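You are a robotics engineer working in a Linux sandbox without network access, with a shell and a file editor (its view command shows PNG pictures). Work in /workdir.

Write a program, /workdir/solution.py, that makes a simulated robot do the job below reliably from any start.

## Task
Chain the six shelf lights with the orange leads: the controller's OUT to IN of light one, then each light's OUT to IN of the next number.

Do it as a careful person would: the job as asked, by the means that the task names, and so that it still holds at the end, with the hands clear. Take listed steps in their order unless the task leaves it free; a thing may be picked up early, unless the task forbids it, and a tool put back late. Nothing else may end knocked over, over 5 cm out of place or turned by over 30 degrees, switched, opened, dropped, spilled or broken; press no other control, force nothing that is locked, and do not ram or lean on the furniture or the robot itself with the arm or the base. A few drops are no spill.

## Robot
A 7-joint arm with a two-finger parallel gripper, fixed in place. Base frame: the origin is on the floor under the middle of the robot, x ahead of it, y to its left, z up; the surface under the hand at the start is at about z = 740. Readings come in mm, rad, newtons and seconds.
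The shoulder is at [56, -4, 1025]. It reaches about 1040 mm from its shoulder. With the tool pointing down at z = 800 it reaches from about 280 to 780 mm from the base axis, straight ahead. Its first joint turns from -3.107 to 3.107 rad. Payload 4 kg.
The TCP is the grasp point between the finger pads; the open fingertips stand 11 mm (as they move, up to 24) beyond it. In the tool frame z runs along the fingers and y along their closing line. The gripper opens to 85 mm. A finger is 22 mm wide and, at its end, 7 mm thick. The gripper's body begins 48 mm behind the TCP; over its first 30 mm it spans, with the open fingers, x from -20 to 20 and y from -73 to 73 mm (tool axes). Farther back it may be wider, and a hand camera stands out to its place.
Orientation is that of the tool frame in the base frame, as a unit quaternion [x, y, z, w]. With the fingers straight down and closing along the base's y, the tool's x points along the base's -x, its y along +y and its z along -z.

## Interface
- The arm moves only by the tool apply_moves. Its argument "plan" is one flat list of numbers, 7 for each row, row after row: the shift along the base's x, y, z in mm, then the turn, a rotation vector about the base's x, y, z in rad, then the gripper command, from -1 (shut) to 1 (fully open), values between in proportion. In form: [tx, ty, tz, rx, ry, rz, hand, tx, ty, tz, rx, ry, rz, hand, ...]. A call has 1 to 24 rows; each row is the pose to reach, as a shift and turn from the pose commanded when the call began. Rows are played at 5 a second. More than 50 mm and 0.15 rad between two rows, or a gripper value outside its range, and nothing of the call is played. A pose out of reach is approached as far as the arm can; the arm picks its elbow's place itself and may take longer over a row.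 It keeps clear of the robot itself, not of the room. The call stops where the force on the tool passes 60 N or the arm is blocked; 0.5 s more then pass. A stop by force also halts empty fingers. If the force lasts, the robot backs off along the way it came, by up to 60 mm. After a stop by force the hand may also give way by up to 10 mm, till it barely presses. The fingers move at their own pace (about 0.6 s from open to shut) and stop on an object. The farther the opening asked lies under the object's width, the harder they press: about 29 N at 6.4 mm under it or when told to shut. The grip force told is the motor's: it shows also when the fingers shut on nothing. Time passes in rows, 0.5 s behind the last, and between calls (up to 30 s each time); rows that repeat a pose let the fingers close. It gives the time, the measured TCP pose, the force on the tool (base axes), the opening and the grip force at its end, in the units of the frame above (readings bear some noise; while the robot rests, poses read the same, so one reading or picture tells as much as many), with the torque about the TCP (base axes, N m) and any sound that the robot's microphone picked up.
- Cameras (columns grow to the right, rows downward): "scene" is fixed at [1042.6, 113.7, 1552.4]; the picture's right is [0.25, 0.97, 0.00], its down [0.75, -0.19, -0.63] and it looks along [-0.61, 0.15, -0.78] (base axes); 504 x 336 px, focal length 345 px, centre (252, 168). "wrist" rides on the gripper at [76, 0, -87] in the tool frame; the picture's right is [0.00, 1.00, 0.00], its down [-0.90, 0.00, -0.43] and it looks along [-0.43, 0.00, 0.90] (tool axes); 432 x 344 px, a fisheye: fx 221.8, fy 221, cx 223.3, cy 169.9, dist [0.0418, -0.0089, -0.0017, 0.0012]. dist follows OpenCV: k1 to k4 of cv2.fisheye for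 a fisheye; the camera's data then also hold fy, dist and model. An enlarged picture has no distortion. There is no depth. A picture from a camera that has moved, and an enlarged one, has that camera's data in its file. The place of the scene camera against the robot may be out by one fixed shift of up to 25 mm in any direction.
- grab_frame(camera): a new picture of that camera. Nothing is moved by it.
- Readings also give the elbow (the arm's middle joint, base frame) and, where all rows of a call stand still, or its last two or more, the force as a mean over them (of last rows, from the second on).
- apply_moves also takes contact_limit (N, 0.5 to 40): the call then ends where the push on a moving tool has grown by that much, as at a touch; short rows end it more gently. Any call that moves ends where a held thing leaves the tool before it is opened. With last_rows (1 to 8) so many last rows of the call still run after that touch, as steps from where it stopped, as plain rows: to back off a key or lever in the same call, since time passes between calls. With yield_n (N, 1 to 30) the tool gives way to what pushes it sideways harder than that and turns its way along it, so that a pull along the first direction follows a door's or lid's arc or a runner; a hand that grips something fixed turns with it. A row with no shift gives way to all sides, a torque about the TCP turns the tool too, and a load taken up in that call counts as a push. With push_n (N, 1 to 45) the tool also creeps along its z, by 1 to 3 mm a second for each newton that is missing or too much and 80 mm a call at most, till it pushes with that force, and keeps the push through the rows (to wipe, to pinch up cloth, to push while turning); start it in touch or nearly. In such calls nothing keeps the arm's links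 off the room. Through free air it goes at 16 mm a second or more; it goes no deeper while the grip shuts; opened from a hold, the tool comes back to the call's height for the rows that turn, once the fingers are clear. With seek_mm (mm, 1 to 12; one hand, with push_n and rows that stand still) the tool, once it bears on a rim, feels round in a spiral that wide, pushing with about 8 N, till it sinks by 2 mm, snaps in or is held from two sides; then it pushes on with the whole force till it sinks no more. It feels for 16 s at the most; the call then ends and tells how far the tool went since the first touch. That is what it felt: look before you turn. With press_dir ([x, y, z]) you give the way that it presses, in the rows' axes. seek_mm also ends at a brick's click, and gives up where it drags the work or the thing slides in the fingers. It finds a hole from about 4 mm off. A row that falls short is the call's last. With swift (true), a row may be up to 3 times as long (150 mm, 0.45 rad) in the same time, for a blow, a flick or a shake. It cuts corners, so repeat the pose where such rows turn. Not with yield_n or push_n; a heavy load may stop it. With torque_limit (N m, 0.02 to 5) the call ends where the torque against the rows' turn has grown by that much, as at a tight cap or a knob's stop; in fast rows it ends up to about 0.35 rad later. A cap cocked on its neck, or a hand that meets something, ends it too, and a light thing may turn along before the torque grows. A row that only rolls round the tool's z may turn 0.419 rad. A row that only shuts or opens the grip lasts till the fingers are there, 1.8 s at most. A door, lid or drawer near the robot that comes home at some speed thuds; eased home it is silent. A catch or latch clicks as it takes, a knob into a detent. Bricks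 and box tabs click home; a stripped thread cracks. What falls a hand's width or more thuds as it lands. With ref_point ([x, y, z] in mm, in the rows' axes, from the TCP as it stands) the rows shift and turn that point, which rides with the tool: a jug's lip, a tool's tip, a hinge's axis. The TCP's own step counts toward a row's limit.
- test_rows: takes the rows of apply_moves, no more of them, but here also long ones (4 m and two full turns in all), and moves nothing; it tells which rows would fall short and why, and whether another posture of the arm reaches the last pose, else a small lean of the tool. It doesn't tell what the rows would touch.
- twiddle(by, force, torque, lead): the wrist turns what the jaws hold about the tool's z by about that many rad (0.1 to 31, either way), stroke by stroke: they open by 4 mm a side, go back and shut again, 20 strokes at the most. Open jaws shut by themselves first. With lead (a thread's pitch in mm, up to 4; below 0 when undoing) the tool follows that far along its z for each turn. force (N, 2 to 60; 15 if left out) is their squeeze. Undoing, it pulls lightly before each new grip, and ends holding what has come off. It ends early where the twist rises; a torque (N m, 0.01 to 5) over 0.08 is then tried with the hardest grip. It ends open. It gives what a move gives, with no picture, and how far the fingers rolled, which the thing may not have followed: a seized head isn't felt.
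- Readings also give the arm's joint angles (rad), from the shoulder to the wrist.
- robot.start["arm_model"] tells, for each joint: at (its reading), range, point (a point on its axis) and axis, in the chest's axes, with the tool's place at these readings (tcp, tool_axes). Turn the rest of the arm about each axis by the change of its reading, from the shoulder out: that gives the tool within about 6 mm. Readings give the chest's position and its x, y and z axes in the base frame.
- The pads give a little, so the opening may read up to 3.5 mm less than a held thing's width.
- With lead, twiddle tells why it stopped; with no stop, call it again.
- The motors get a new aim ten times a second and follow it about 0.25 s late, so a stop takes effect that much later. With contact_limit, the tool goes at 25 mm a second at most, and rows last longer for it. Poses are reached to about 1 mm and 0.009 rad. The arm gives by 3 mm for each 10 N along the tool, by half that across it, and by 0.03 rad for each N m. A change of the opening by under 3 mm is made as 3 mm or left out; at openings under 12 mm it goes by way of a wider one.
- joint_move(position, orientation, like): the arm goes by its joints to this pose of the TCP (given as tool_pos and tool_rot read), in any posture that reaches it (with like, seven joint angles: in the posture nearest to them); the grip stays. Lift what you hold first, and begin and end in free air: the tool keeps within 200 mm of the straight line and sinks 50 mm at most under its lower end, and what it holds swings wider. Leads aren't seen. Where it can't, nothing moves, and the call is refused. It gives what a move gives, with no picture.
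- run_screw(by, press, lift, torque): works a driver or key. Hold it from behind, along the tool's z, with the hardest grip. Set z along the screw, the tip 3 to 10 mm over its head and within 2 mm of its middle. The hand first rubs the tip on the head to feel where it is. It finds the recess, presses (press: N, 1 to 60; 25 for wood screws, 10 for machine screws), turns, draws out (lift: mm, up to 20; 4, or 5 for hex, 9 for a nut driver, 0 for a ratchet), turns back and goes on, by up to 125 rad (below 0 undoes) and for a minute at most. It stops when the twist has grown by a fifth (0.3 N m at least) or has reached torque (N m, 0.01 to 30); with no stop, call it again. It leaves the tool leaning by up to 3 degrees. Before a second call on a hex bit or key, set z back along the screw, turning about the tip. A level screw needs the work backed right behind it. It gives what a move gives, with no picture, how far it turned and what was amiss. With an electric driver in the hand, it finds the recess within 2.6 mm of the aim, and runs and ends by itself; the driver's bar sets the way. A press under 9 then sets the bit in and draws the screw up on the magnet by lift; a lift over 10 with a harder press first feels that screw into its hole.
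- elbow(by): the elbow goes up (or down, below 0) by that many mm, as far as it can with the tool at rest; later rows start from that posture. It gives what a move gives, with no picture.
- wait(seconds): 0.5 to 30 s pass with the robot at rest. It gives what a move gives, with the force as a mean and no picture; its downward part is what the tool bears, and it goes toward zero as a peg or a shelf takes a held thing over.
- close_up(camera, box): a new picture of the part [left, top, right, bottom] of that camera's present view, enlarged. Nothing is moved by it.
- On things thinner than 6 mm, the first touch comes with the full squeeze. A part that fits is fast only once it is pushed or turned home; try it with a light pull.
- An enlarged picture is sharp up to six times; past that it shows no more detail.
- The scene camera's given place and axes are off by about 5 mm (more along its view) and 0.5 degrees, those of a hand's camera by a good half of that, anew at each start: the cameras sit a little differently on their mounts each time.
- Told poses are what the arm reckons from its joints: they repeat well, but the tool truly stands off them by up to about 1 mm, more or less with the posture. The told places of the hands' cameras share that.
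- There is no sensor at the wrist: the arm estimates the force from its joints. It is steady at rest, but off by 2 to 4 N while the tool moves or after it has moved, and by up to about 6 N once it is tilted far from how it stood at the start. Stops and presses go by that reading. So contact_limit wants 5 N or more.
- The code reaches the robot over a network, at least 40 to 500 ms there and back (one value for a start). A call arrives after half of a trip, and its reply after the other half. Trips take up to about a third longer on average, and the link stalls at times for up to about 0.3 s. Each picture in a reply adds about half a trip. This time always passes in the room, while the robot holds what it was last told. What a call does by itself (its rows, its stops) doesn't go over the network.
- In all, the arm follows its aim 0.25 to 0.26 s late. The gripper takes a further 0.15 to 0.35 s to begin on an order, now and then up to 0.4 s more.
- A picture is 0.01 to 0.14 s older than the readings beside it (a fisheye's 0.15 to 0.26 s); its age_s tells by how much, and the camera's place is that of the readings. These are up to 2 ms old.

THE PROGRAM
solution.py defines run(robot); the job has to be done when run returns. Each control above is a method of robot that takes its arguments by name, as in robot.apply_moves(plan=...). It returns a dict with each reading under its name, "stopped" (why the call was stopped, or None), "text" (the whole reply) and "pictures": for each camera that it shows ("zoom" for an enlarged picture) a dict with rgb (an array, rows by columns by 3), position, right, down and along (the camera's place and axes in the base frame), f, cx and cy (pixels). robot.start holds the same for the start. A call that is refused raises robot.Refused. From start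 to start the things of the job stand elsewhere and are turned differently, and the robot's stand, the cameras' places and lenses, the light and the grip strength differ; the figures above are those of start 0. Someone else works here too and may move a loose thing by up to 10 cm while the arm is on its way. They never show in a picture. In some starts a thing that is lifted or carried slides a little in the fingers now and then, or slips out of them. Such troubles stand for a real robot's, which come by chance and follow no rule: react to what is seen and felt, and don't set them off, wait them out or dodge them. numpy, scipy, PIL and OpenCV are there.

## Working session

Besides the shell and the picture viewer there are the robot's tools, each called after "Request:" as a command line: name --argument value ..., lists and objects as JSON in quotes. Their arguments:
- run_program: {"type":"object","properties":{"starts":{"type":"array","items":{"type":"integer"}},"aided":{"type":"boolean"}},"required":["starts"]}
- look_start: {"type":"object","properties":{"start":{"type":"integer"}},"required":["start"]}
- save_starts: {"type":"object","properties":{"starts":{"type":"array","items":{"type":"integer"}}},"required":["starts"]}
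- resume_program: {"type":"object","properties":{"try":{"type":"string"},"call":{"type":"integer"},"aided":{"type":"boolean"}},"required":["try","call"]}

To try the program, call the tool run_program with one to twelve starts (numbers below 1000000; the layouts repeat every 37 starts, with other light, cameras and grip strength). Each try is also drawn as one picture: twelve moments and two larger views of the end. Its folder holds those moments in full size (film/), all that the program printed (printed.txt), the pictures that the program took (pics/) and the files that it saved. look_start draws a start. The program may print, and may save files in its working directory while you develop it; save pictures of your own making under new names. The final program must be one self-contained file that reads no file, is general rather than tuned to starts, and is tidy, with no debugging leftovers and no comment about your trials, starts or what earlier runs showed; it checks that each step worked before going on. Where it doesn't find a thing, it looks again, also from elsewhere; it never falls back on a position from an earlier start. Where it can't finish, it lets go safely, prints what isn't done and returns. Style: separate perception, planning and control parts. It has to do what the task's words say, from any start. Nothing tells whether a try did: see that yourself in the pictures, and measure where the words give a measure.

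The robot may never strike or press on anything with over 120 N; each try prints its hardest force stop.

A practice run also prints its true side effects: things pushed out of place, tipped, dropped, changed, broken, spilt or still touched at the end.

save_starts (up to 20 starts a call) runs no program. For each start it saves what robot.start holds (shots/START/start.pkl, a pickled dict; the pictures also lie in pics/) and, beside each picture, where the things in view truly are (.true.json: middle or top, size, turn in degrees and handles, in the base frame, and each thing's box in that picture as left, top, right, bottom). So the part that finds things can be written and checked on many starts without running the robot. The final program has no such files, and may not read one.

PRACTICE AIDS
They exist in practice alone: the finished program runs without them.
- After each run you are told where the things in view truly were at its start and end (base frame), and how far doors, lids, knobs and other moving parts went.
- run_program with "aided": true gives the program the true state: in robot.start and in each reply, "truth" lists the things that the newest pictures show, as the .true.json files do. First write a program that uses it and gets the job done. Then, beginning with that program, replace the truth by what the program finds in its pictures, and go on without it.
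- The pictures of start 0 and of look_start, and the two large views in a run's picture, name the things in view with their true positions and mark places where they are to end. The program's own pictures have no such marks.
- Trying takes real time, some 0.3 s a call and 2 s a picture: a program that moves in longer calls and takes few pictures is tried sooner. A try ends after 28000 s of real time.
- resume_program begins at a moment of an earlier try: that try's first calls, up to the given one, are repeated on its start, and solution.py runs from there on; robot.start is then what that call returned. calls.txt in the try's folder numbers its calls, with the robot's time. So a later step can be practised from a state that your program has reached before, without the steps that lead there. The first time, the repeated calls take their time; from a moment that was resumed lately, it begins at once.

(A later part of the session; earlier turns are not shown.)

View /workdir/v/m.png

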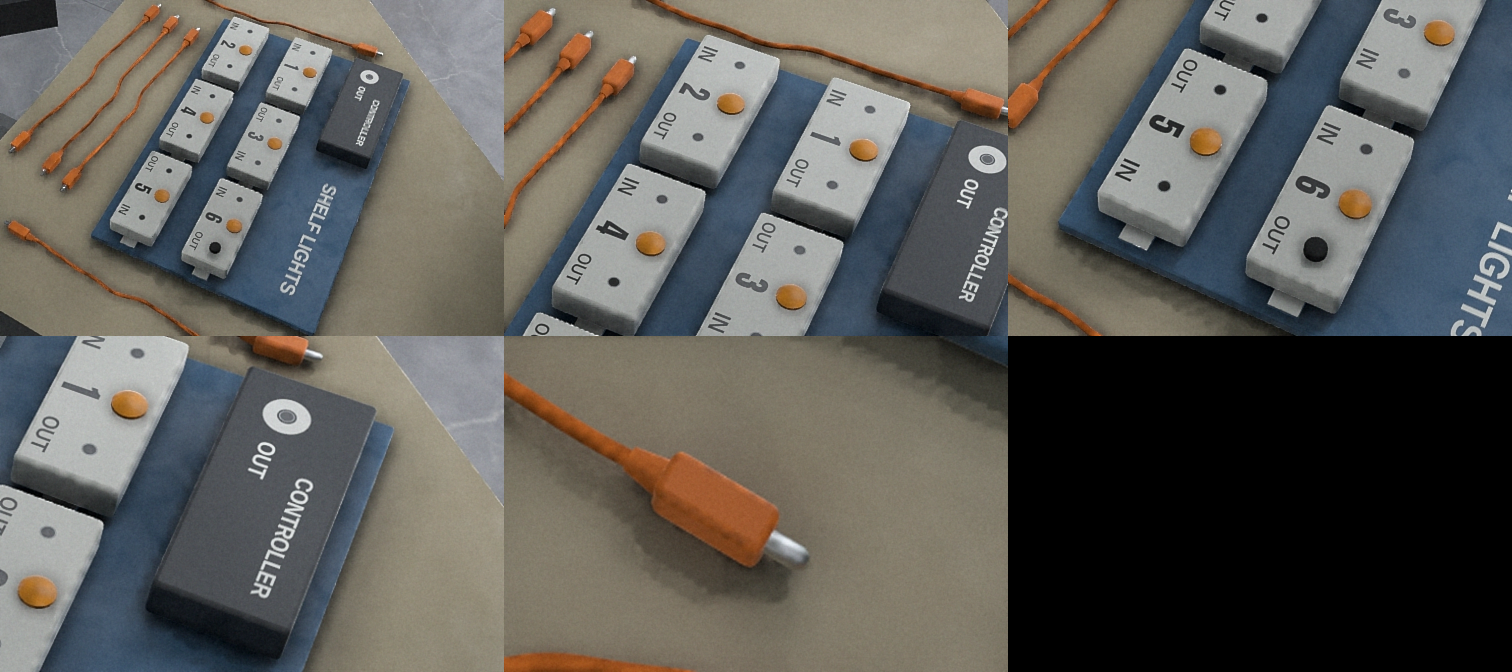

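View /workdir/v/a.png

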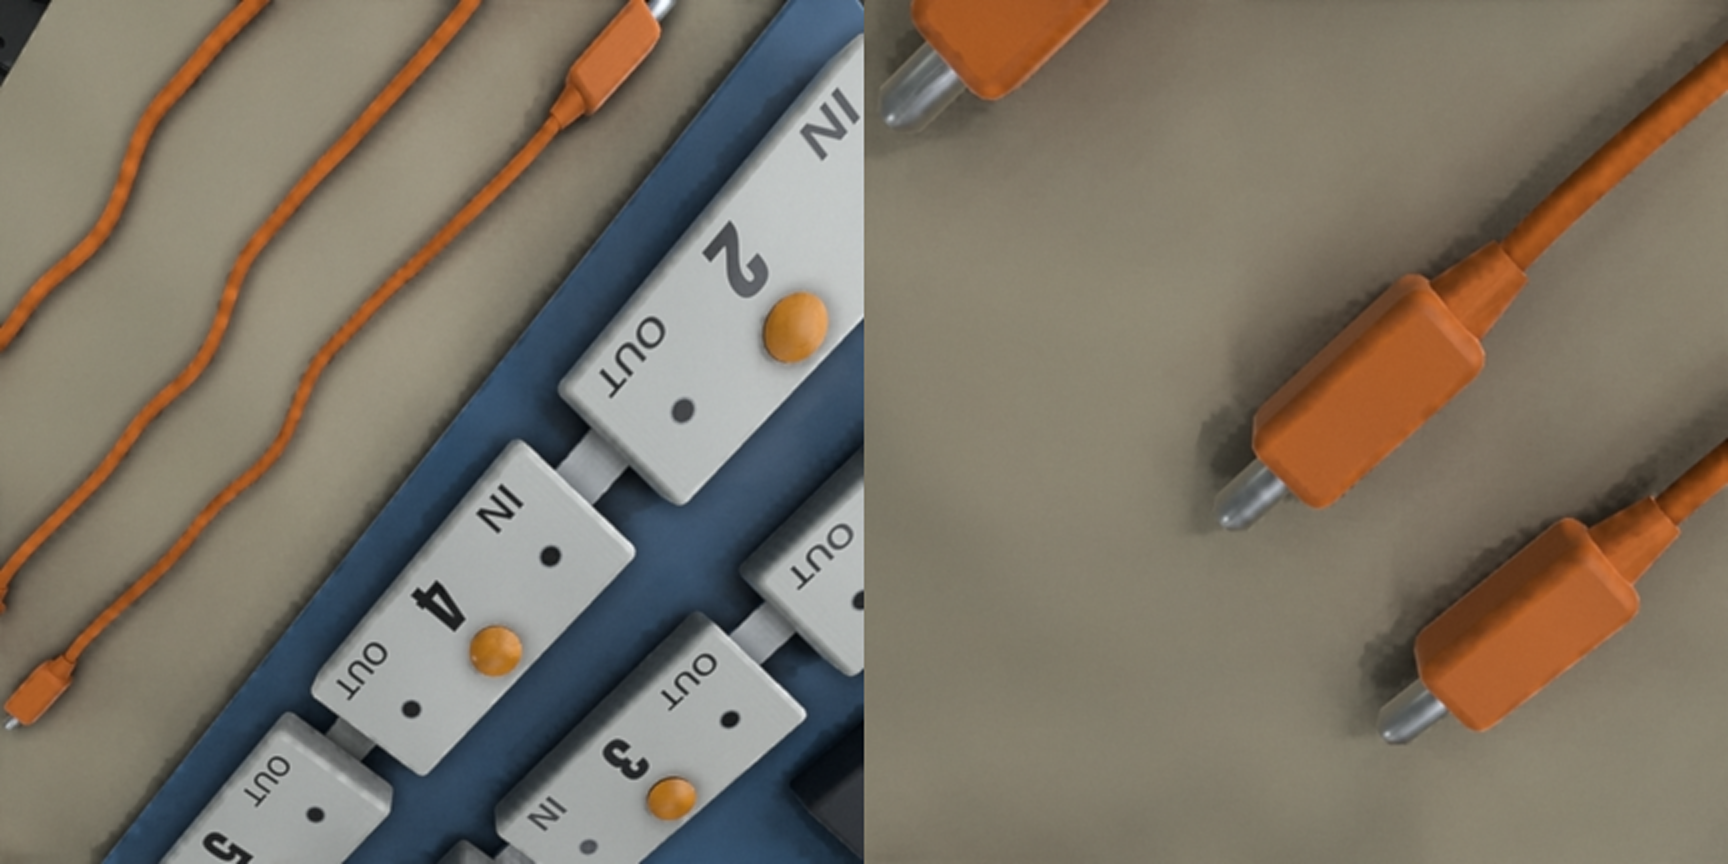

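View /workdir/v/b.png

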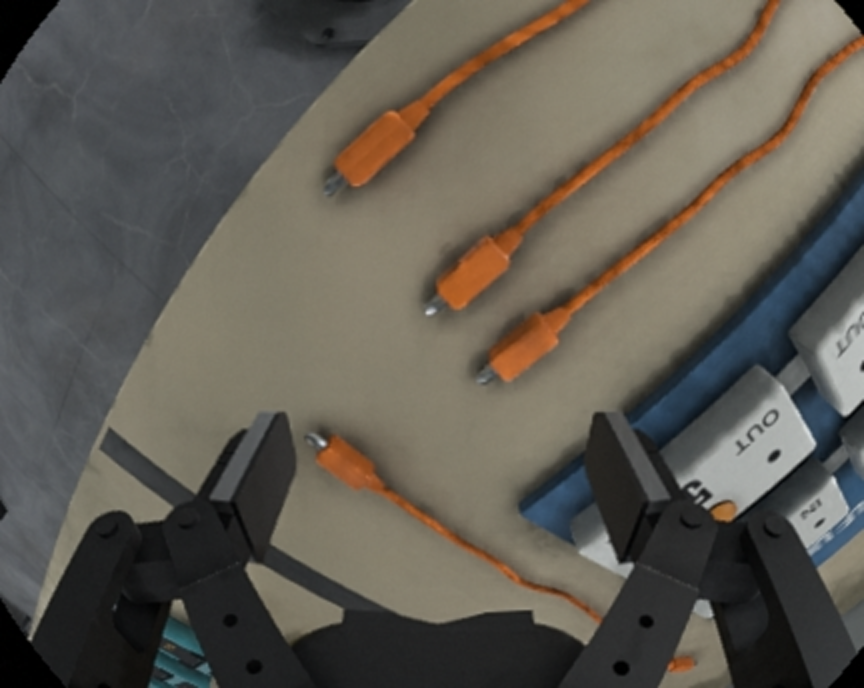

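```bash
cd /workdir; python3 -c "
import json
for i in range(12):
    t=json.load(open(f'shots/{i}/pics/000_wrist.true.json'))
    print(i,len(t['things']),set(x['name'] for x in t['things']))
"
cat > solution.py <<'E'
import numpy as np, pickle, cv2
from scipy.spatial.transform import Rotation as Rot
def proj(c,p):
    d=np.array(p)-c['position']; z=d@c['along']
    return np.array([c['cx']+c['f']*(d@c['right'])/z,c['cy']+c['f']*(d@c['down'])/z]),z
def run(robot):
    out=[]
    c=robot.start['pictures']['scene']
    pl=np.array([t['centre'] for t in robot.start['truth'] if t['name']=='orange plug'])
    mid=(pl[0]+pl[1]+pl[8]+pl[9])/4
    u,z=proj(c,mid); s=c['f']*230/z
    r=robot.close_up(camera='scene',box=[max(0,u[0]-s),max(0,u[1]-s*.8),u[0]+s,min(336,u[1]+s*.8)]); out.append(r)
    u,z=proj(c,np.array(robot.start['tool_pos'])+[0,0,100]); s=c['f']*130/z
    try:
        r=robot.close_up(camera='scene',box=[max(0,u[0]-s),max(0,u[1]-s),u[0]+s,u[1]+s]); out.append(r)
    except robot.Refused as e: print(e)
    pickle.dump(out,open('out.pkl','wb'))
E
```

```text
0 16 {'orange plug', 'orange lead'}
1 16 {'orange plug', 'orange lead'}
2 16 {'orange plug', 'orange lead'}
3 16 {'orange plug', 'orange lead'}
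4 16 {'orange plug', 'orange lead'}
5 16 {'orange plug', 'orange lead'}
6 16 {'orange plug', 'orange lead'}
7 16 {'orange plug', 'orange lead'}
8 16 {'orange plug', 'orange lead'}
9 16 {'orange plug', 'orange lead'}
10 16 {'orange plug', 'orange lead'}
11 16 {'orange plug', 'orange lead'}
```

Request:
run_program --starts '[0,1,2,3,4,5,6,7,8,9,10,11]' --aided true

```text
start 0: the program ran to its end; ended at 0 s after 2 calls; force stops 0; side effects: none; picture: runs/003_start0/film.png
truly, at the start (base frame, mm): orange lead middle [291.0, 507.0, 744.0]; orange plug middle [199.0, 395.0, 746.0], turned -39.0 degrees; orange plug middle [383.0, 618.0, 746.0], turned -39.0 degrees; orange lead middle [331.0, 235.0, 744.0]; orange plug middle [424.0, 124.0, 746.0], turned 40.0 degrees; orange plug middle [238.0, 346.0, 746.0], turned 40.0 degrees; orange lead middle [367.0, 261.0, 744.0]; orange plug middle [467.0, 157.0, 746.0], turned 44.0 degrees; orange plug middle [267.0, 366.0, 746.0], turned 44.0 degrees; orange lead middle [397.0, 282.0, 744.0]; orange plug middle [496.0, 176.0, 746.0], turned 43.0 degrees; orange plug middle [298.0, 388.0, 746.0], turned 43.0 degrees; orange lead middle [658.0, 202.0, 744.0]; orange plug middle [553.0, 103.0, 746.0], turned -47.0 degrees; orange plug middle [763.0, 302.0, 746.0], turned -47.0 degrees; orange lead middle [780.0, 233.0, 744.0]
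truly, at the end (base frame, mm): orange lead middle [291.0, 507.0, 744.0]; orange plug middle [199.0, 395.0, 746.0], turned -39.0 degrees; orange plug middle [383.0, 618.0, 746.0], turned -39.0 degrees; orange lead middle [331.0, 235.0, 744.0]; orange plug middle [424.0, 124.0, 746.0], turned 40.0 degrees; orange plug middle [238.0, 346.0, 746.0], turned 40.0 degrees; orange lead middle [367.0, 261.0, 744.0]; orange plug middle [467.0, 157.0, 746.0], turned 44.0 degrees; orange plug middle [267.0, 366.0, 746.0], turned 44.0 degrees; orange lead middle [397.0, 282.0, 744.0]; orange plug middle [496.0, 176.0, 746.0], turned 43.0 degrees; orange plug middle [298.0, 388.0, 746.0], turned 43.0 degrees; orange lead middle [658.0, 202.0, 744.0]; orange plug middle [553.0, 103.0, 746.0], turned -47.0 degrees; orange plug middle [763.0, 302.0, 746.0], turned -47.0 degrees; orange lead middle [780.0, 233.0, 744.0]

start 1: the program ran to its end; ended at 0 s after 2 calls; force stops 0; side effects: none; picture: runs/003_start1/film.png
truly, at the start (base frame, mm): orange lead middle [327.0, 523.0, 744.0]; orange plug middle [219.0, 427.0, 746.0], turned -48.0 degrees; orange plug middle [434.0, 620.0, 746.0], turned -48.0 degrees; orange lead middle [410.0, 227.0, 744.0]; orange plug middle [514.0, 127.0, 746.0], turned 46.0 degrees; orange plug middle [307.0, 328.0, 746.0], turned 46.0 degrees; orange lead middle [441.0, 255.0, 744.0]; orange plug middle [549.0, 159.0, 746.0], turned 48.0 degrees; orange plug middle [333.0, 351.0, 746.0], turned 48.0 degrees; orange lead middle [462.0, 297.0, 744.0]; orange plug middle [565.0, 195.0, 746.0], turned 45.0 degrees; orange plug middle [360.0, 399.0, 746.0], turned 45.0 degrees; orange lead middle [765.0, 251.0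, 744.0]; orange plug middle [658.0, 153.0, 746.0], turned -47.0 degrees; orange plug middle [872.0, 349.0, 746.0], turned -47.0 degrees; orange lead middle [725.0, 185.0, 744.0]
truly, at the end (base frame, mm): orange lead middle [327.0, 523.0, 744.0]; orange plug middle [219.0, 427.0, 746.0], turned -48.0 degrees; orange plug middle [434.0, 620.0, 746.0], turned -48.0 degrees; orange lead middle [410.0, 227.0, 744.0]; orange plug middle [514.0, 127.0, 746.0], turned 46.0 degrees; orange plug middle [307.0, 328.0, 746.0], turned 46.0 degrees; orange lead middle [441.0, 255.0, 744.0]; orange plug middle [549.0, 159.0, 746.0], turned 48.0 degrees; orange plug middle [333.0, 351.0, 746.0], turned 48.0 degrees; orange lead middle [462.0, 297.0, 744.0]; orange plug middle [565.0, 195.0, 746.0], turned 45.0 degrees; orange plug middle [360.0, 399.0, 746.0], turned 45.0 degrees; orange lead middle [765.0, 251.0, 744.0]; orange plug middle [658.0, 153.0, 746.0], turned -47.0 degrees; orange plug middle [872.0, 349.0, 746.0], turned -47.0 degrees; orange lead middle [725.0, 185.0, 744.0]

start 2: the program ran to its end; ended at 1 s after 2 calls; force stops 0; side effects: none; picture: runs/003_start2/film.png
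truly, at the start (base frame, mm): orange lead middle [308.0, 550.0, 744.0]; orange plug middle [203.0, 450.0, 746.0], turned -47.0 degrees; orange plug middle [414.0, 648.0, 746.0], turned -47.0 degrees; orange lead middle [427.0, 231.0, 744.0]; orange plug middle [521.0, 121.0, 746.0], turned 41.0 degrees; orange plug middle [333.0, 341.0, 746.0], turned 41.0 degrees; orange lead middle [361.0, 329.0, 744.0]; orange plug middle [457.0, 221.0, 746.0], turned 42.0 degrees; orange plug middle [265.0, 437.0, 746.0], turned 42.0 degrees; orange lead middle [406.0, 336.0, 744.0]; orange plug middle [503.0, 229.0, 746.0], turned 42.0 degrees; orange plug middle [309.0, 444.0, 746.0], turned 42.0 degrees; orange lead middle [679.0, 231.0, 744.0]; orange plug middle [575.0, 130.0, 746.0], turned -46.0 degrees; orange plug middle [782.0, 332.0, 746.0], turned -46.0 degrees; orange lead middle [784.0, 232.0, 744.0]
truly, at the end (base frame, mm): orange lead middle [308.0, 550.0, 744.0]; orange plug middle [203.0, 450.0, 746.0], turned -47.0 degrees; orange plug middle [414.0, 648.0, 746.0], turned -47.0 degrees; orange lead middle [427.0, 231.0, 744.0]; orange plug middle [521.0, 121.0, 746.0], turned 41.0 degrees; orange plug middle [333.0, 341.0, 746.0], turned 41.0 degrees; orange lead middle [361.0, 329.0, 744.0]; orange plug middle [457.0, 221.0, 746.0], turned 42.0 degrees; orange plug middle [265.0, 437.0, 746.0], turned 42.0 degrees; orange lead middle [406.0, 336.0, 744.0]; orange plug middle [503.0, 229.0, 746.0], turned 42.0 degrees; orange plug middle [309.0, 444.0, 746.0], turned 42.0 degrees; orange lead middle [679.0, 231.0, 744.0]; orange plug middle [575.0, 130.0, 746.0], turned -46.0 degrees; orange plug middle [782.0, 332.0, 746.0], turned -46.0 degrees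; orange lead middle [784.0, 232.0, 744.0]

start 3: the program ran to its end; ended at 1 s after 2 calls; force stops 0; side effects: none; picture: runs/003_start3/film.png
truly, at the start (base frame, mm): orange lead middle [343.0, 497.0, 744.0]; orange plug middle [238.0, 397.0, 746.0], turned -47.0 degrees; orange plug middle [449.0, 596.0, 746.0], turned -47.0 degrees; orange lead middle [497.0, 154.0, 744.0]; orange plug middle [585.0, 39.0, 746.0], turned 39.0 degrees; orange plug middle [428.0, 280.0, 746.0], turned 22.0 degrees; orange lead middle [441.0, 221.0, 744.0]; orange plug middle [547.0, 122.0, 746.0], turned 45.0 degrees; orange plug middle [340.0, 324.0, 746.0], turned 39.0 degrees; orange lead middle [519.0, 225.0, 744.0]; orange plug middle [623.0, 125.0, 746.0], turned 46.0 degrees; orange plug middle [414.0, 325.0, 746.0], turned 46.0 degrees; orange lead middle [851.0, 202.0, 744.0]; orange plug middle [725.0, 130.0, 746.0], turned -60.0 degrees; orange plug middle [975.0, 277.0, 746.0], turned -58.0 degrees; orange lead middle [772.0, 81.0, 744.0]
truly, at the end (base frame, mm): orange lead middle [343.0, 497.0, 744.0]; orange plug middle [238.0, 397.0, 746.0], turned -47.0 degrees; orange plug middle [449.0, 596.0, 746.0], turned -47.0 degrees; orange lead middle [497.0, 154.0, 744.0]; orange plug middle [585.0, 39.0, 746.0], turned 39.0 degrees; orange plug middle [428.0, 280.0, 746.0], turned 22.0 degrees; orange lead middle [441.0, 221.0, 744.0]; orange plug middle [547.0, 122.0, 746.0], turned 45.0 degrees; orange plug middle [340.0, 324.0, 746.0], turned 39.0 degrees; orange lead middle [519.0, 225.0, 744.0]; orange plug middle [623.0, 125.0, 746.0], turned 46.0 degrees; orange plug middle [414.0, 325.0, 746.0], turned 46.0 degrees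; orange lead middle [851.0, 202.0, 744.0]; orange plug middle [725.0, 130.0, 746.0], turned -60.0 degrees; orange plug middle [975.0, 277.0, 746.0], turned -58.0 degrees; orange lead middle [772.0, 81.0, 744.0]

start 4: the program ran to its end; ended at 2 s after 2 calls; force stops 0; side effects: none; picture: runs/003_start4/film.png
truly, at the start (base frame, mm): orange lead middle [318.0, 492.0, 744.0]; orange plug middle [219.0, 387.0, 746.0], turned -43.0 degrees; orange plug middle [418.0, 597.0, 746.0], turned -43.0 degrees; orange lead middle [365.0, 201.0, 744.0]; orange plug middle [463.0, 94.0, 746.0], turned 42.0 degrees; orange plug middle [268.0, 308.0, 746.0], turned 42.0 degrees; orange lead middle [373.0, 259.0, 744.0]; orange plug middle [475.0, 156.0, 746.0], turned 45.0 degrees; orange plug middle [272.0, 362.0, 746.0], turned 45.0 degrees; orange lead middle [427.0, 249.0, 744.0]; orange plug middle [530.0, 147.0, 746.0], turned 45.0 degrees; orange plug middle [325.0, 351.0, 746.0], turned 45.0 degrees; orange lead middle [659.0, 134.0, 744.0]; orange plug middle [557.0, 31.0, 746.0], turned -45.0 degrees; orange plug middle [761.0, 236.0, 746.0], turned -45.0 degrees; orange lead middle [757.0, 163.0, 744.0]
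truly, at the end (base frame, mm): orange lead middle [318.0, 492.0, 744.0]; orange plug middle [219.0, 387.0, 746.0], turned -43.0 degrees; orange plug middle [418.0, 597.0, 746.0], turned -43.0 degrees; orange lead middle [365.0, 201.0, 744.0]; orange plug middle [463.0, 94.0, 746.0], turned 42.0 degrees; orange plug middle [268.0, 308.0, 746.0], turned 42.0 degrees; orange lead middle [373.0, 259.0, 744.0]; orange plug middle [475.0, 156.0, 746.0], turned 45.0 degrees; orange plug middle [272.0, 362.0, 746.0], turned 45.0 degrees; orange lead middle [427.0, 249.0, 744.0]; orange plug middle [530.0, 147.0, 746.0], turned 45.0 degrees; orange plug middle [325.0, 351.0, 746.0], turned 45.0 degrees; orange lead middle [659.0, 134.0, 744.0]; orange plug middle [557.0, 31.0, 746.0], turned -45.0 degrees; orange plug middle [761.0, 236.0, 746.0], turned -45.0 degrees; orange lead middle [757.0, 163.0, 744.0]

start 5: the program ran to its end; ended at 1 s after 2 calls; force stops 0; side effects: none; picture: runs/003_start5/film.png
truly, at the start (base frame, mm): orange lead middle [244.0, 545.0, 744.0]; orange plug middle [120.0, 471.0, 746.0], turned -59.0 degrees; orange plug middle [369.0, 619.0, 746.0], turned -59.0 degrees; orange lead middle [327.0, 253.0, 744.0]; orange plug middle [429.0, 151.0, 746.0], turned 45.0 degrees; orange plug middle [225.0, 355.0, 746.0], turned 45.0 degrees; orange lead middle [354.0, 275.0, 744.0]; orange plug middle [458.0, 174.0, 746.0], turned 46.0 degrees; orange plug middle [251.0, 376.0, 746.0], turned 46.0 degrees; orange lead middle [378.0, 310.0, 744.0]; orange plug middle [481.0, 207.0, 746.0], turned 45.0 degrees; orange plug middle [276.0, 412.0, 746.0], turned 45.0 degrees; orange lead middle [606.0, 165.0, 744.0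]; orange plug middle [495.0, 72.0, 746.0], turned -50.0 degrees; orange plug middle [718.0, 258.0, 746.0], turned -50.0 degrees; orange lead middle [762.0, 228.0, 744.0]
truly, at the end (base frame, mm): orange lead middle [244.0, 545.0, 744.0]; orange plug middle [120.0, 471.0, 746.0], turned -59.0 degrees; orange plug middle [369.0, 619.0, 746.0], turned -59.0 degrees; orange lead middle [327.0, 253.0, 744.0]; orange plug middle [429.0, 151.0, 746.0], turned 45.0 degrees; orange plug middle [225.0, 355.0, 746.0], turned 45.0 degrees; orange lead middle [354.0, 275.0, 744.0]; orange plug middle [458.0, 174.0, 746.0], turned 46.0 degrees; orange plug middle [251.0, 376.0, 746.0], turned 46.0 degrees; orange lead middle [378.0, 310.0, 744.0]; orange plug middle [481.0, 207.0, 746.0], turned 45.0 degrees; orange plug middle [276.0, 412.0, 746.0], turned 45.0 degrees; orange lead middle [606.0, 165.0, 744.0]; orange plug middle [495.0, 72.0, 746.0], turned -50.0 degrees; orange plug middle [718.0, 258.0, 746.0], turned -50.0 degrees; orange lead middle [762.0, 228.0, 744.0]

start 6: the program ran to its end; ended at 1 s after 2 calls; force stops 0; side effects: none; picture: runs/003_start6/film.png
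truly, at the start (base frame, mm): orange lead middle [327.0, 523.0, 744.0]; orange plug middle [214.0, 432.0, 746.0], turned -51.0 degrees; orange plug middle [439.0, 614.0, 746.0], turned -51.0 degrees; orange lead middle [354.0, 302.0, 744.0]; orange plug middle [463.0, 207.0, 746.0], turned 50.0 degrees; orange plug middle [246.0, 399.0, 746.0], turned 48.0 degrees; orange lead middle [425.0, 219.0, 744.0]; orange plug middle [540.0, 131.0, 746.0], turned 55.0 degrees; orange plug middle [315.0, 313.0, 746.0], turned 50.0 degrees; orange lead middle [445.0, 303.0, 744.0]; orange plug middle [546.0, 199.0, 746.0], turned 44.0 degrees; orange plug middle [345.0, 407.0, 746.0], turned 44.0 degrees; orange lead middle [773.0, 290.0, 744.0]; orange plug middle [706.0, 162.0, 746.0], turned -28.0 degrees; orange plug middle [840.0, 418.0, 746.0], turned -28.0 degrees; orange lead middle [728.0, 161.0, 744.0]
truly, at the end (base frame, mm): orange lead middle [327.0, 523.0, 744.0]; orange plug middle [214.0, 432.0, 746.0], turned -51.0 degrees; orange plug middle [439.0, 614.0, 746.0], turned -51.0 degrees; orange lead middle [354.0, 302.0, 744.0]; orange plug middle [463.0, 207.0, 746.0], turned 50.0 degrees; orange plug middle [246.0, 399.0, 746.0], turned 48.0 degrees; orange lead middle [425.0, 219.0, 744.0]; orange plug middle [540.0, 131.0, 746.0], turned 55.0 degrees; orange plug middle [315.0, 313.0, 746.0], turned 50.0 degrees; orange lead middle [445.0, 303.0, 744.0]; orange plug middle [546.0, 199.0, 746.0], turned 44.0 degrees; orange plug middle [345.0, 407.0, 746.0], turned 44.0 degrees; orange lead middle [773.0, 290.0, 744.0]; orange plug middle [706.0, 162.0, 746.0], turned -28.0 degrees; orange plug middle [840.0, 418.0, 746.0], turned -28.0 degrees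; orange lead middle [728.0, 161.0, 744.0]

start 7: the program ran to its end; ended at 0 s after 2 calls; force stops 0; side effects: none; picture: runs/003_start7/film.png
truly, at the start (base frame, mm): orange lead middle [282.0, 573.0, 744.0]; orange plug middle [195.0, 458.0, 746.0], turned -37.0 degrees; orange plug middle [370.0, 688.0, 746.0], turned -37.0 degrees; orange lead middle [350.0, 287.0, 744.0]; orange plug middle [444.0, 177.0, 746.0], turned 40.0 degrees; orange plug middle [257.0, 398.0, 746.0], turned 40.0 degrees; orange lead middle [363.0, 335.0, 744.0]; orange plug middle [466.0, 233.0, 746.0], turned 45.0 degrees; orange plug middle [261.0, 438.0, 746.0], turned 45.0 degrees; orange lead middle [392.0, 366.0, 744.0]; orange plug middle [501.0, 271.0, 746.0], turned 49.0 degrees; orange plug middle [284.0, 462.0, 746.0], turned 49.0 degrees; orange lead middle [629.0, 281.0, 745.0]; orange plug middle [515.0, 191.0, 746.0], turned -50.0 degrees; orange plug middle [746.0, 365.0, 748.0], turned -55.0 degrees; orange lead middle [728.0, 358.0, 744.0]
truly, at the end (base frame, mm): orange lead middle [282.0, 573.0, 744.0]; orange plug middle [195.0, 458.0, 746.0], turned -37.0 degrees; orange plug middle [370.0, 688.0, 746.0], turned -37.0 degrees; orange lead middle [350.0, 287.0, 744.0]; orange plug middle [444.0, 177.0, 746.0], turned 40.0 degrees; orange plug middle [257.0, 398.0, 746.0], turned 40.0 degrees; orange lead middle [363.0, 335.0, 744.0]; orange plug middle [466.0, 233.0, 746.0], turned 45.0 degrees; orange plug middle [261.0, 438.0, 746.0], turned 45.0 degrees; orange lead middle [392.0, 366.0, 744.0]; orange plug middle [501.0, 271.0, 746.0], turned 49.0 degrees; orange plug middle [284.0, 462.0, 746.0], turned 49.0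 degrees; orange lead middle [629.0, 281.0, 745.0]; orange plug middle [515.0, 191.0, 746.0], turned -50.0 degrees; orange plug middle [746.0, 365.0, 748.0], turned -55.0 degrees; orange lead middle [728.0, 358.0, 744.0]

start 8: the program ran to its end; ended at 1 s after 2 calls; force stops 0; side effects: none; picture: runs/003_start8/film.png
truly, at the start (base frame, mm): orange lead middle [362.0, 486.0, 744.0]; orange plug middle [264.0, 379.0, 746.0], turned -43.0 degrees; orange plug middle [460.0, 592.0, 746.0], turned -43.0 degrees; orange lead middle [492.0, 166.0, 744.0]; orange plug middle [586.0, 56.0, 746.0], turned 40.0 degrees; orange plug middle [399.0, 276.0, 746.0], turned 40.0 degrees; orange lead middle [442.0, 228.0, 744.0]; orange plug middle [548.0, 130.0, 746.0], turned 47.0 degrees; orange plug middle [337.0, 327.0, 746.0], turned 46.0 degrees; orange lead middle [518.0, 214.0, 744.0]; orange plug middle [619.0, 111.0, 746.0], turned 45.0 degrees; orange plug middle [416.0, 317.0, 746.0], turned 45.0 degrees; orange lead middle [779.0, 220.0, 744.0]; orange plug middle [678.0, 117.0, 746.0], turned -44.0 degrees; orange plug middle [880.0, 324.0, 746.0], turned -44.0 degrees; orange lead middle [870.0, 167.0, 744.0]
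truly, at the end (base frame, mm): orange lead middle [362.0, 486.0, 744.0]; orange plug middle [264.0, 379.0, 746.0], turned -43.0 degrees; orange plug middle [460.0, 592.0, 746.0], turned -43.0 degrees; orange lead middle [492.0, 166.0, 744.0]; orange plug middle [586.0, 56.0, 746.0], turned 40.0 degrees; orange plug middle [399.0, 276.0, 746.0], turned 40.0 degrees; orange lead middle [442.0, 228.0, 744.0]; orange plug middle [548.0, 130.0, 746.0], turned 47.0 degrees; orange plug middle [337.0, 327.0, 746.0], turned 46.0 degrees; orange lead middle [518.0, 214.0, 744.0]; orange plug middle [619.0, 111.0, 746.0], turned 45.0 degrees; orange plug middle [416.0, 317.0, 746.0], turned 45.0 degrees; orange lead middle [779.0, 220.0, 744.0]; orange plug middle [678.0, 117.0, 746.0], turned -44.0 degrees; orange plug middle [880.0, 324.0, 746.0], turned -44.0 degrees; orange lead middle [870.0, 167.0, 744.0]

start 9: the program ran to its end; ended at 1 s after 2 calls; force stops 0; side effects: none; picture: runs/003_start9/film.png
truly, at the start (base frame, mm): orange lead middle [349.0, 493.0, 744.0]; orange plug middle [242.0, 395.0, 746.0], turned -48.0 degrees; orange plug middle [457.0, 590.0, 746.0], turned -48.0 degrees; orange lead middle [484.0, 143.0, 744.0]; orange plug middle [592.0, 47.0, 746.0], turned 48.0 degrees; orange plug middle [376.0, 239.0, 746.0], turned 48.0 degrees; orange lead middle [474.0, 213.0, 744.0]; orange plug middle [578.0, 113.0, 746.0], turned 46.0 degrees; orange plug middle [370.0, 314.0, 746.0], turned 46.0 degrees; orange lead middle [495.0, 255.0, 744.0]; orange plug middle [597.0, 152.0, 746.0], turned 45.0 degrees; orange plug middle [392.0, 357.0, 746.0], turned 45.0 degrees; orange lead middle [811.0, 190.0, 744.0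]; orange plug middle [692.0, 109.0, 746.0], turned -55.0 degrees; orange plug middle [930.0, 273.0, 746.0], turned -53.0 degrees; orange lead middle [778.0, 130.0, 744.0]
truly, at the end (base frame, mm): orange lead middle [349.0, 493.0, 744.0]; orange plug middle [242.0, 395.0, 746.0], turned -48.0 degrees; orange plug middle [457.0, 590.0, 746.0], turned -48.0 degrees; orange lead middle [484.0, 143.0, 744.0]; orange plug middle [592.0, 47.0, 746.0], turned 48.0 degrees; orange plug middle [376.0, 239.0, 746.0], turned 48.0 degrees; orange lead middle [474.0, 213.0, 744.0]; orange plug middle [578.0, 113.0, 746.0], turned 46.0 degrees; orange plug middle [370.0, 314.0, 746.0], turned 46.0 degrees; orange lead middle [495.0, 255.0, 744.0]; orange plug middle [597.0, 152.0, 746.0], turned 45.0 degrees; orange plug middle [392.0, 357.0, 746.0], turned 45.0 degrees; orange lead middle [811.0, 190.0, 744.0]; orange plug middle [692.0, 109.0, 746.0], turned -55.0 degrees; orange plug middle [930.0, 273.0, 746.0], turned -53.0 degrees; orange lead middle [778.0, 130.0, 744.0]

start 10: the program ran to its end; ended at 0 s after 2 calls; force stops 0; side effects: none; picture: runs/003_start10/film.png
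truly, at the start (base frame, mm): orange lead middle [283.0, 433.0, 744.0]; orange plug middle [164.0, 352.0, 746.0], turned -56.0 degrees; orange plug middle [403.0, 515.0, 746.0], turned -56.0 degrees; orange lead middle [445.0, 77.0, 744.0]; orange plug middle [538.0, -34.0, 746.0], turned 42.0 degrees; orange plug middle [361.0, 195.0, 746.0], turned 33.0 degrees; orange lead middle [386.0, 156.0, 744.0]; orange plug middle [495.0, 60.0, 746.0], turned 49.0 degrees; orange plug middle [278.0, 252.0, 746.0], turned 49.0 degrees; orange lead middle [405.0, 187.0, 744.0]; orange plug middle [511.0, 88.0, 746.0], turned 47.0 degrees; orange plug middle [299.0, 286.0, 746.0], turned 47.0 degrees; orange lead middle [709.0, 43.0, 744.0]; orange plug middle [630.0, -77.0, 746.0], turned -38.0 degrees; orange plug middle [763.0, 176.0, 746.0], turned -15.0 degrees; orange lead middle [712.0, 110.0, 743.0]
truly, at the end (base frame, mm): orange lead middle [283.0, 433.0, 744.0]; orange plug middle [164.0, 352.0, 746.0], turned -56.0 degrees; orange plug middle [403.0, 515.0, 746.0], turned -56.0 degrees; orange lead middle [445.0, 77.0, 744.0]; orange plug middle [538.0, -34.0, 746.0], turned 42.0 degrees; orange plug middle [361.0, 195.0, 746.0], turned 33.0 degrees; orange lead middle [386.0, 156.0, 744.0]; orange plug middle [495.0, 60.0, 746.0], turned 49.0 degrees; orange plug middle [278.0, 252.0, 746.0], turned 49.0 degrees; orange lead middle [405.0, 187.0, 744.0]; orange plug middle [511.0, 88.0, 746.0], turned 47.0 degrees; orange plug middle [299.0, 286.0, 746.0], turned 47.0 degrees; orange lead middle [709.0, 43.0, 744.0]; orange plug middle [630.0, -77.0, 746.0], turned -38.0 degrees; orange plug middle [763.0, 176.0, 746.0], turned -15.0 degrees; orange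 lead middle [712.0, 110.0, 743.0]

start 11: the program ran to its end; ended at 0 s after 2 calls; force stops 0; side effects: none; picture: runs/003_start11/film.png
truly, at the start (base frame, mm): orange lead middle [402.0, 510.0, 744.0]; orange plug middle [317.0, 393.0, 746.0], turned -36.0 degrees; orange plug middle [488.0, 627.0, 746.0], turned -36.0 degrees; orange lead middle [503.0, 211.0, 744.0]; orange plug middle [599.0, 102.0, 746.0], turned 41.0 degrees; orange plug middle [408.0, 320.0, 746.0], turned 41.0 degrees; orange lead middle [505.0, 264.0, 744.0]; orange plug middle [607.0, 162.0, 746.0], turned 45.0 degrees; orange plug middle [403.0, 367.0, 746.0], turned 45.0 degrees; orange lead middle [530.0, 290.0, 744.0]; orange plug middle [633.0, 188.0, 746.0], turned 45.0 degrees; orange plug middle [428.0, 392.0, 746.0], turned 45.0 degrees; orange lead middle [869.0, 226.0, 743.0]; orange plug middle [741.0, 157.0, 746.0], turned -60.0 degrees; orange plug middle [992.0, 301.0, 746.0], turned -54.0 degrees; orange lead middle [764.0, 158.0, 746.0]
truly, at the end (base frame, mm): orange lead middle [402.0, 510.0, 744.0]; orange plug middle [317.0, 393.0, 746.0], turned -36.0 degrees; orange plug middle [488.0, 627.0, 746.0], turned -36.0 degrees; orange lead middle [503.0, 211.0, 744.0]; orange plug middle [599.0, 102.0, 746.0], turned 41.0 degrees; orange plug middle [408.0, 320.0, 746.0], turned 41.0 degrees; orange lead middle [505.0, 264.0, 744.0]; orange plug middle [607.0, 162.0, 746.0], turned 45.0 degrees; orange plug middle [403.0, 367.0, 746.0], turned 45.0 degrees; orange lead middle [530.0, 290.0, 744.0]; orange plug middle [633.0, 188.0, 746.0], turned 45.0 degrees; orange plug middle [428.0, 392.0, 746.0], turned 45.0 degrees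; orange lead middle [869.0, 226.0, 743.0]; orange plug middle [741.0, 157.0, 746.0], turned -60.0 degrees; orange plug middle [992.0, 301.0, 746.0], turned -54.0 degrees; orange lead middle [764.0, 158.0, 746.0]
```

```bash
cd /workdir; python3 -c "
import pickle,cv2,numpy as np
O=[pickle.load(open(f'runs/003_start{i}/out.pkl','rb')) for i in range(12)]
ims=[o[0]['pictures']['zoom']['rgb'] for o in O]
cv2.imwrite('v/m.png',np.vstack([np.hstack(ims[i*3:i*3+3]) for i in range(4)])[...,::-1])
ims=[O[i][1]['pictures']['zoom']['rgb'] for i in (1,2,4,5,8,11)]
cv2.imwrite('v/a.png',np.vstack([np.hstack(ims[i*3:i*3+3]) for i in range(2)])[...,::-1])
"
```

```text
(no output)
```

View /workdir/v/m.png

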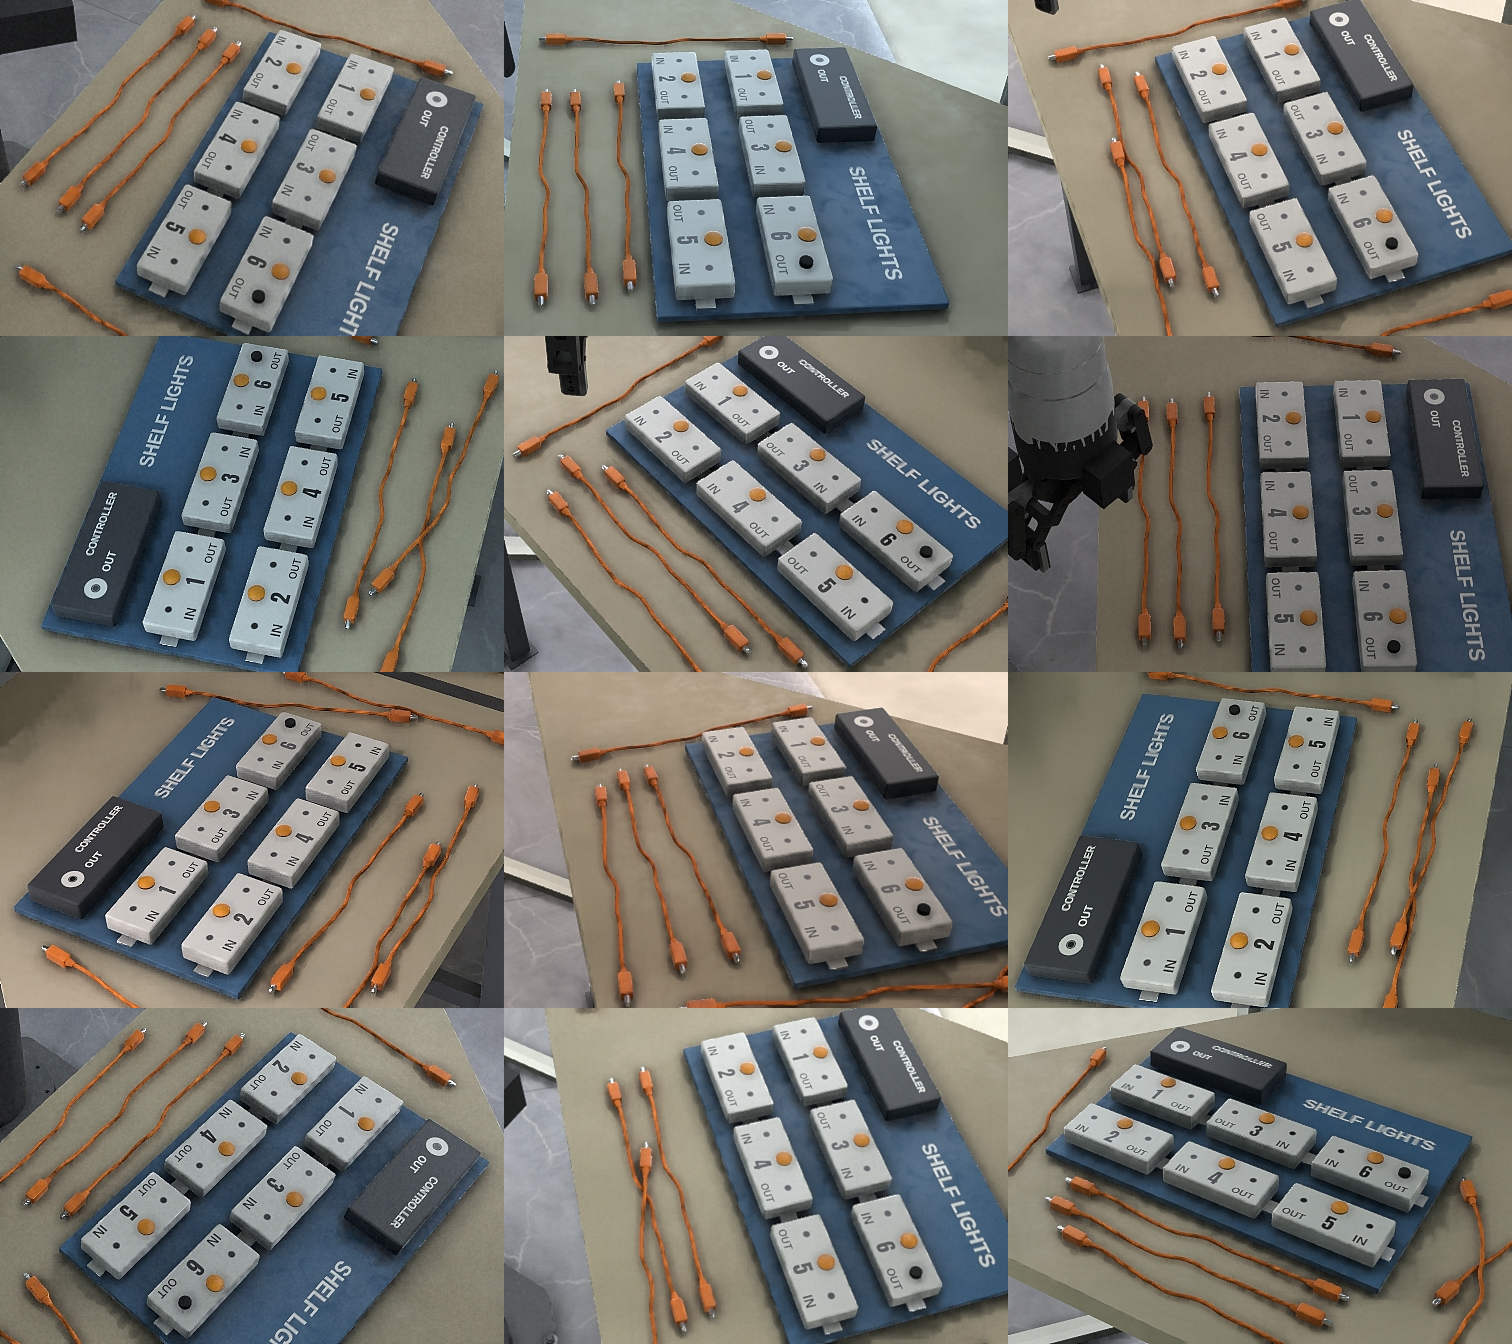

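View /workdir/v/a.png

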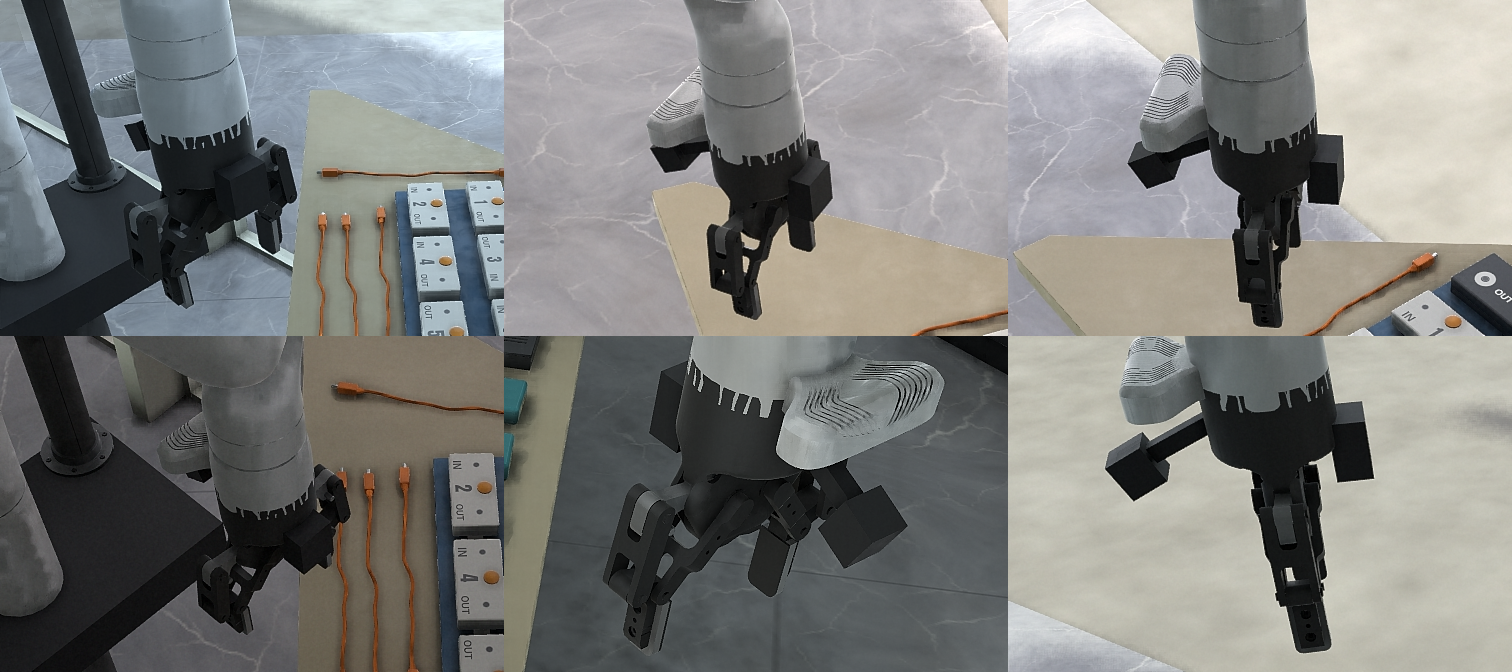

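```bash
cd /workdir; mkdir -p dev; cat > dev/lib0.py <<'E'
import numpy as np, pickle, cv2, time
from scipy.spatial.transform import Rotation as Rot
np.set_printoptions(precision=2,suppress=True,linewidth=160)
UP=np.array([0,0,1.])
def unit(v): v=np.asarray(v,float); return v/np.linalg.norm(v)
def heading(a): return np.array([np.cos(a),np.sin(a),0])
def frame(az,tilt):
    "tool x heads to az; tilt>0 swings z toward az (camera on top)"
    h=heading(az); z=h*np.sin(tilt)-UP*np.cos(tilt); x=h*np.cos(tilt)+UP*np.sin(tilt)
    return np.column_stack([x,np.cross(z,x),z])
def proj(c,p):
    d=np.asarray(p,float)-c['position']; z=d@c['along']; x=d@c['right']; y=d@c['down']
    if c.get('model')=='fisheye':
        r=np.hypot(x,y); th=np.arctan2(r,z); k=c['dist']
        s=th*(1+k[0]*th**2+k[1]*th**4+k[2]*th**6+k[3]*th**8)/np.maximum(r,1e-9)
        return np.stack([c['cx']+c['f']*x*s,c['cy']+c['fy']*y*s],-1)
    return np.stack([c['cx']+c['f']*x/z,c['cy']+c['f']*y/z],-1)
def ray(c,u):
    u=np.asarray(u,float)
    return ((u[...,0:1]-c['cx'])/c['f'])*c['right']+((u[...,1:2]-c['cy'])/c['f'])*c['down']+c['along']
def onz(c,u,z):
    d=ray(c,u); return c['position']+d*((z-c['position'][2])/d[...,2:3])
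class Arm:
    def __init__(s,robot):
        s.r=robot; s.take(robot.start); s.gap=85. if s.last['finger_force']<5 else 0; s.log=[]
        s.scene=robot.start['pictures'].get('scene') or robot.grab_frame(camera='scene')['pictures']['scene']
    def take(s,r):
        s.last=r; s.p=np.array(r['tool_pos']); s.R=Rot.from_quat(r['tool_rot']).as_matrix(); s.q=np.array(r['joint angles']); return r
    def say(s,tag):
        r=s.last; print(tag,r['time'],s.p,'F',r['ft_force'],'gap',r['finger_gap'],r['finger_force'],'q',s.q,r['stopped'],[l for l in r['text'].split('\n') if l.split(':')[0] not in ('time','tool_pos','tool_rot','ft_force','moment','finger_gap','finger_force','joint angles','elbow','chest position','chest axes',"joints allow a turn about the tool's z of")])
    def go(s,p=None,R=None,gap=None,step=35,turn=.13,hold=0,tag=None,**kw):
        p=s.p if p is None else np.array(p,float); R=s.R if R is None else R
        if gap is not None: s.gap=gap
        while True:
            d=p-s.p; w=Rot.from_matrix(R@s.R.T).as_rotvec()
            n=max(1,int(np.ceil(max(np.linalg.norm(d)/step,np.linalg.norm(w)/turn))))
            ts=[i/n for i in range(1,n+1)]+[1]*hold
            plan=[float(v) for t in ts[:24] for v in (*(d*t),*(w*t),s.gap/42.5-1)]
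            r=s.take(s.r.apply_moves(plan=plan,**kw))
            if n<=24 or r['stopped']: break
        if tag or r['stopped']: s.say(tag)
        return r
    def rows(s,rows,tag=None,**kw):
        plan=[float(v) for r in rows for v in (*r,*[0]*(6-len(r)),s.gap/42.5-1)]
        r=s.take(s.r.apply_moves(plan=plan,**kw))
        if tag or r['stopped']: s.say(tag)
        return r
    def grip(s,gap,tag=None):
        s.gap=gap; return s.rows([[0,0,0]]*2,tag)
    def zoom(s,box,name=''):
        c=s.r.close_up(camera='wrist',box=[float(b) for b in box]); s.truth=c.get('truth'); c=c['pictures']['zoom']; c.update(p=s.p,R=s.R,name=name,truth=s.truth); s.log.append(c); return c
    def wrist(s,name=''):
        c=s.r.grab_frame(camera='wrist'); s.truth=c.get('truth'); c=c['pictures']['wrist']; c.update(p=s.p,R=s.R,name=name,truth=s.truth); s.log.append(c); return c
    def szoom(s,p,half,name=''):
        u=proj(s.scene,p); h=s.scene['f']*half/((np.array(p)-s.scene['position'])@s.scene['along'])
        c=s.r.close_up(camera='scene',box=[float(v) for v in (max(0,u[0]-h*1.5),max(0,u[1]-h),min(504,u[0]+h*1.5),min(336,u[1]+h))]); s.truth=c.get('truth'); c=c['pictures']['zoom']; c.update(p=s.p,R=s.R,name=name,truth=s.truth); s.log.append(c); return c
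    def save(s): pickle.dump(s.log,open('log.pkl','wb'))
def run(robot):
    a=Arm(robot)
    try: main(a,robot)
    finally: a.save()
E
cat > dev/mont.py <<'E'
import sys,pickle,cv2,numpy as np
def mont(ims,names=None,cols=4,w=432,h=344,out='v/m.png'):
    T=[]
    for i,im in enumerate(ims):
        s=min(w/im.shape[1],h/im.shape[0]); im=cv2.resize(im,None,fx=s,fy=s,interpolation=cv2.INTER_AREA if s<1 else cv2.INTER_CUBIC)[:h,:w]
        t=np.zeros((h,w,3),np.uint8); t[:im.shape[0],:im.shape[1]]=im
        if names: cv2.putText(t,str(names[i]),(3,14),0,.5,(255,255,0),1)
        T.append(t)
    while len(T)%cols: T.append(T[0]*0)
    cv2.imwrite(out,np.vstack([np.hstack(T[i:i+cols]) for i in range(0,len(T),cols)])[...,::-1])
if __name__=='__main__':
    L=pickle.load(open(sys.argv[1]+'/log.pkl','rb'))
    idx=eval(sys.argv[2]) if len(sys.argv)>2 else range(len(L))
    mont([L[i]['rgb'] for i in idx],[f"{i} {L[i]['name']}" for i in idx],cols=int(sys.argv[3]) if len(sys.argv)>3 else 4)
E
cat > dev/e1.py <<'E'
def main(a,robot):
    t0=time.time()
    # board views
    mid=np.array([480,400,770.])
    R=frame(np.radians(135),np.radians(25))
    for k,(du,dv) in enumerate([(-100,-20),(0,-20),(100,-20)]):
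        cam=mid+heading(np.radians(-45))*du+heading(np.radians(45))*dv+UP*220
        a.go(cam-R@[76,0,-87],R,hold=1,tag='view')
        a.zoom([113,20,333,240],'board')
    P=np.array([496,176,746.]); d=unit([496-298,176-388,0]); az=np.arctan2(d[1],d[0])
    R=frame(az,np.radians(50))
    G=P+UP*(24*np.cos(np.radians(50))+11*np.sin(np.radians(50))-6+1.5)-d*(24*np.sin(np.radians(50))-11*np.cos(np.radians(50)))
    r=a.take(robot.joint_move(position=list(G+UP*80),orientation=list(Rot.from_matrix(R).as_quat()))); a.say('jm')
    a.go(G+UP*25,R,gap=28,hold=2,tag='above'); a.wrist('above')
    a.go(G,R,step=8,hold=1,tag='at',contact_limit=8); a.zoom([173,150,273,250],'at'); a.szoom(P+UP*30,100,'at')
    a.grip(0,'grip'); a.zoom([173,150,273,250],'grip')
    a.go(G+UP*60,R,step=15,hold=2,tag='lift'); a.zoom([173,150,273,250],'lift'); a.szoom(P-d*100+UP*30,170,'lift')
    a.go(G+UP*100-d*50,frame(az,np.radians(-40)),step=15,hold=2,tag='turn'); a.zoom([173,150,273,250],'turn'); a.szoom(P-d*100+UP*30,170,'turn')
    a.go(G+UP*200-d*100,frame(az,np.radians(-40)),step=15,hold=2,tag='up'); a.szoom(P-d*100+UP*100,200,'up')
    a.go(G+UP*320-d*100,frame(az,np.radians(0)),step=15,hold=2,tag='up'); a.szoom(P-d*100+UP*150,200,'up'); a.wrist()
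    print([t for t in a.truth][9:12])
    print('wall',time.time()-t0)
E
cat dev/lib0.py dev/e1.py > solution.py
```

```text
(no output)
```

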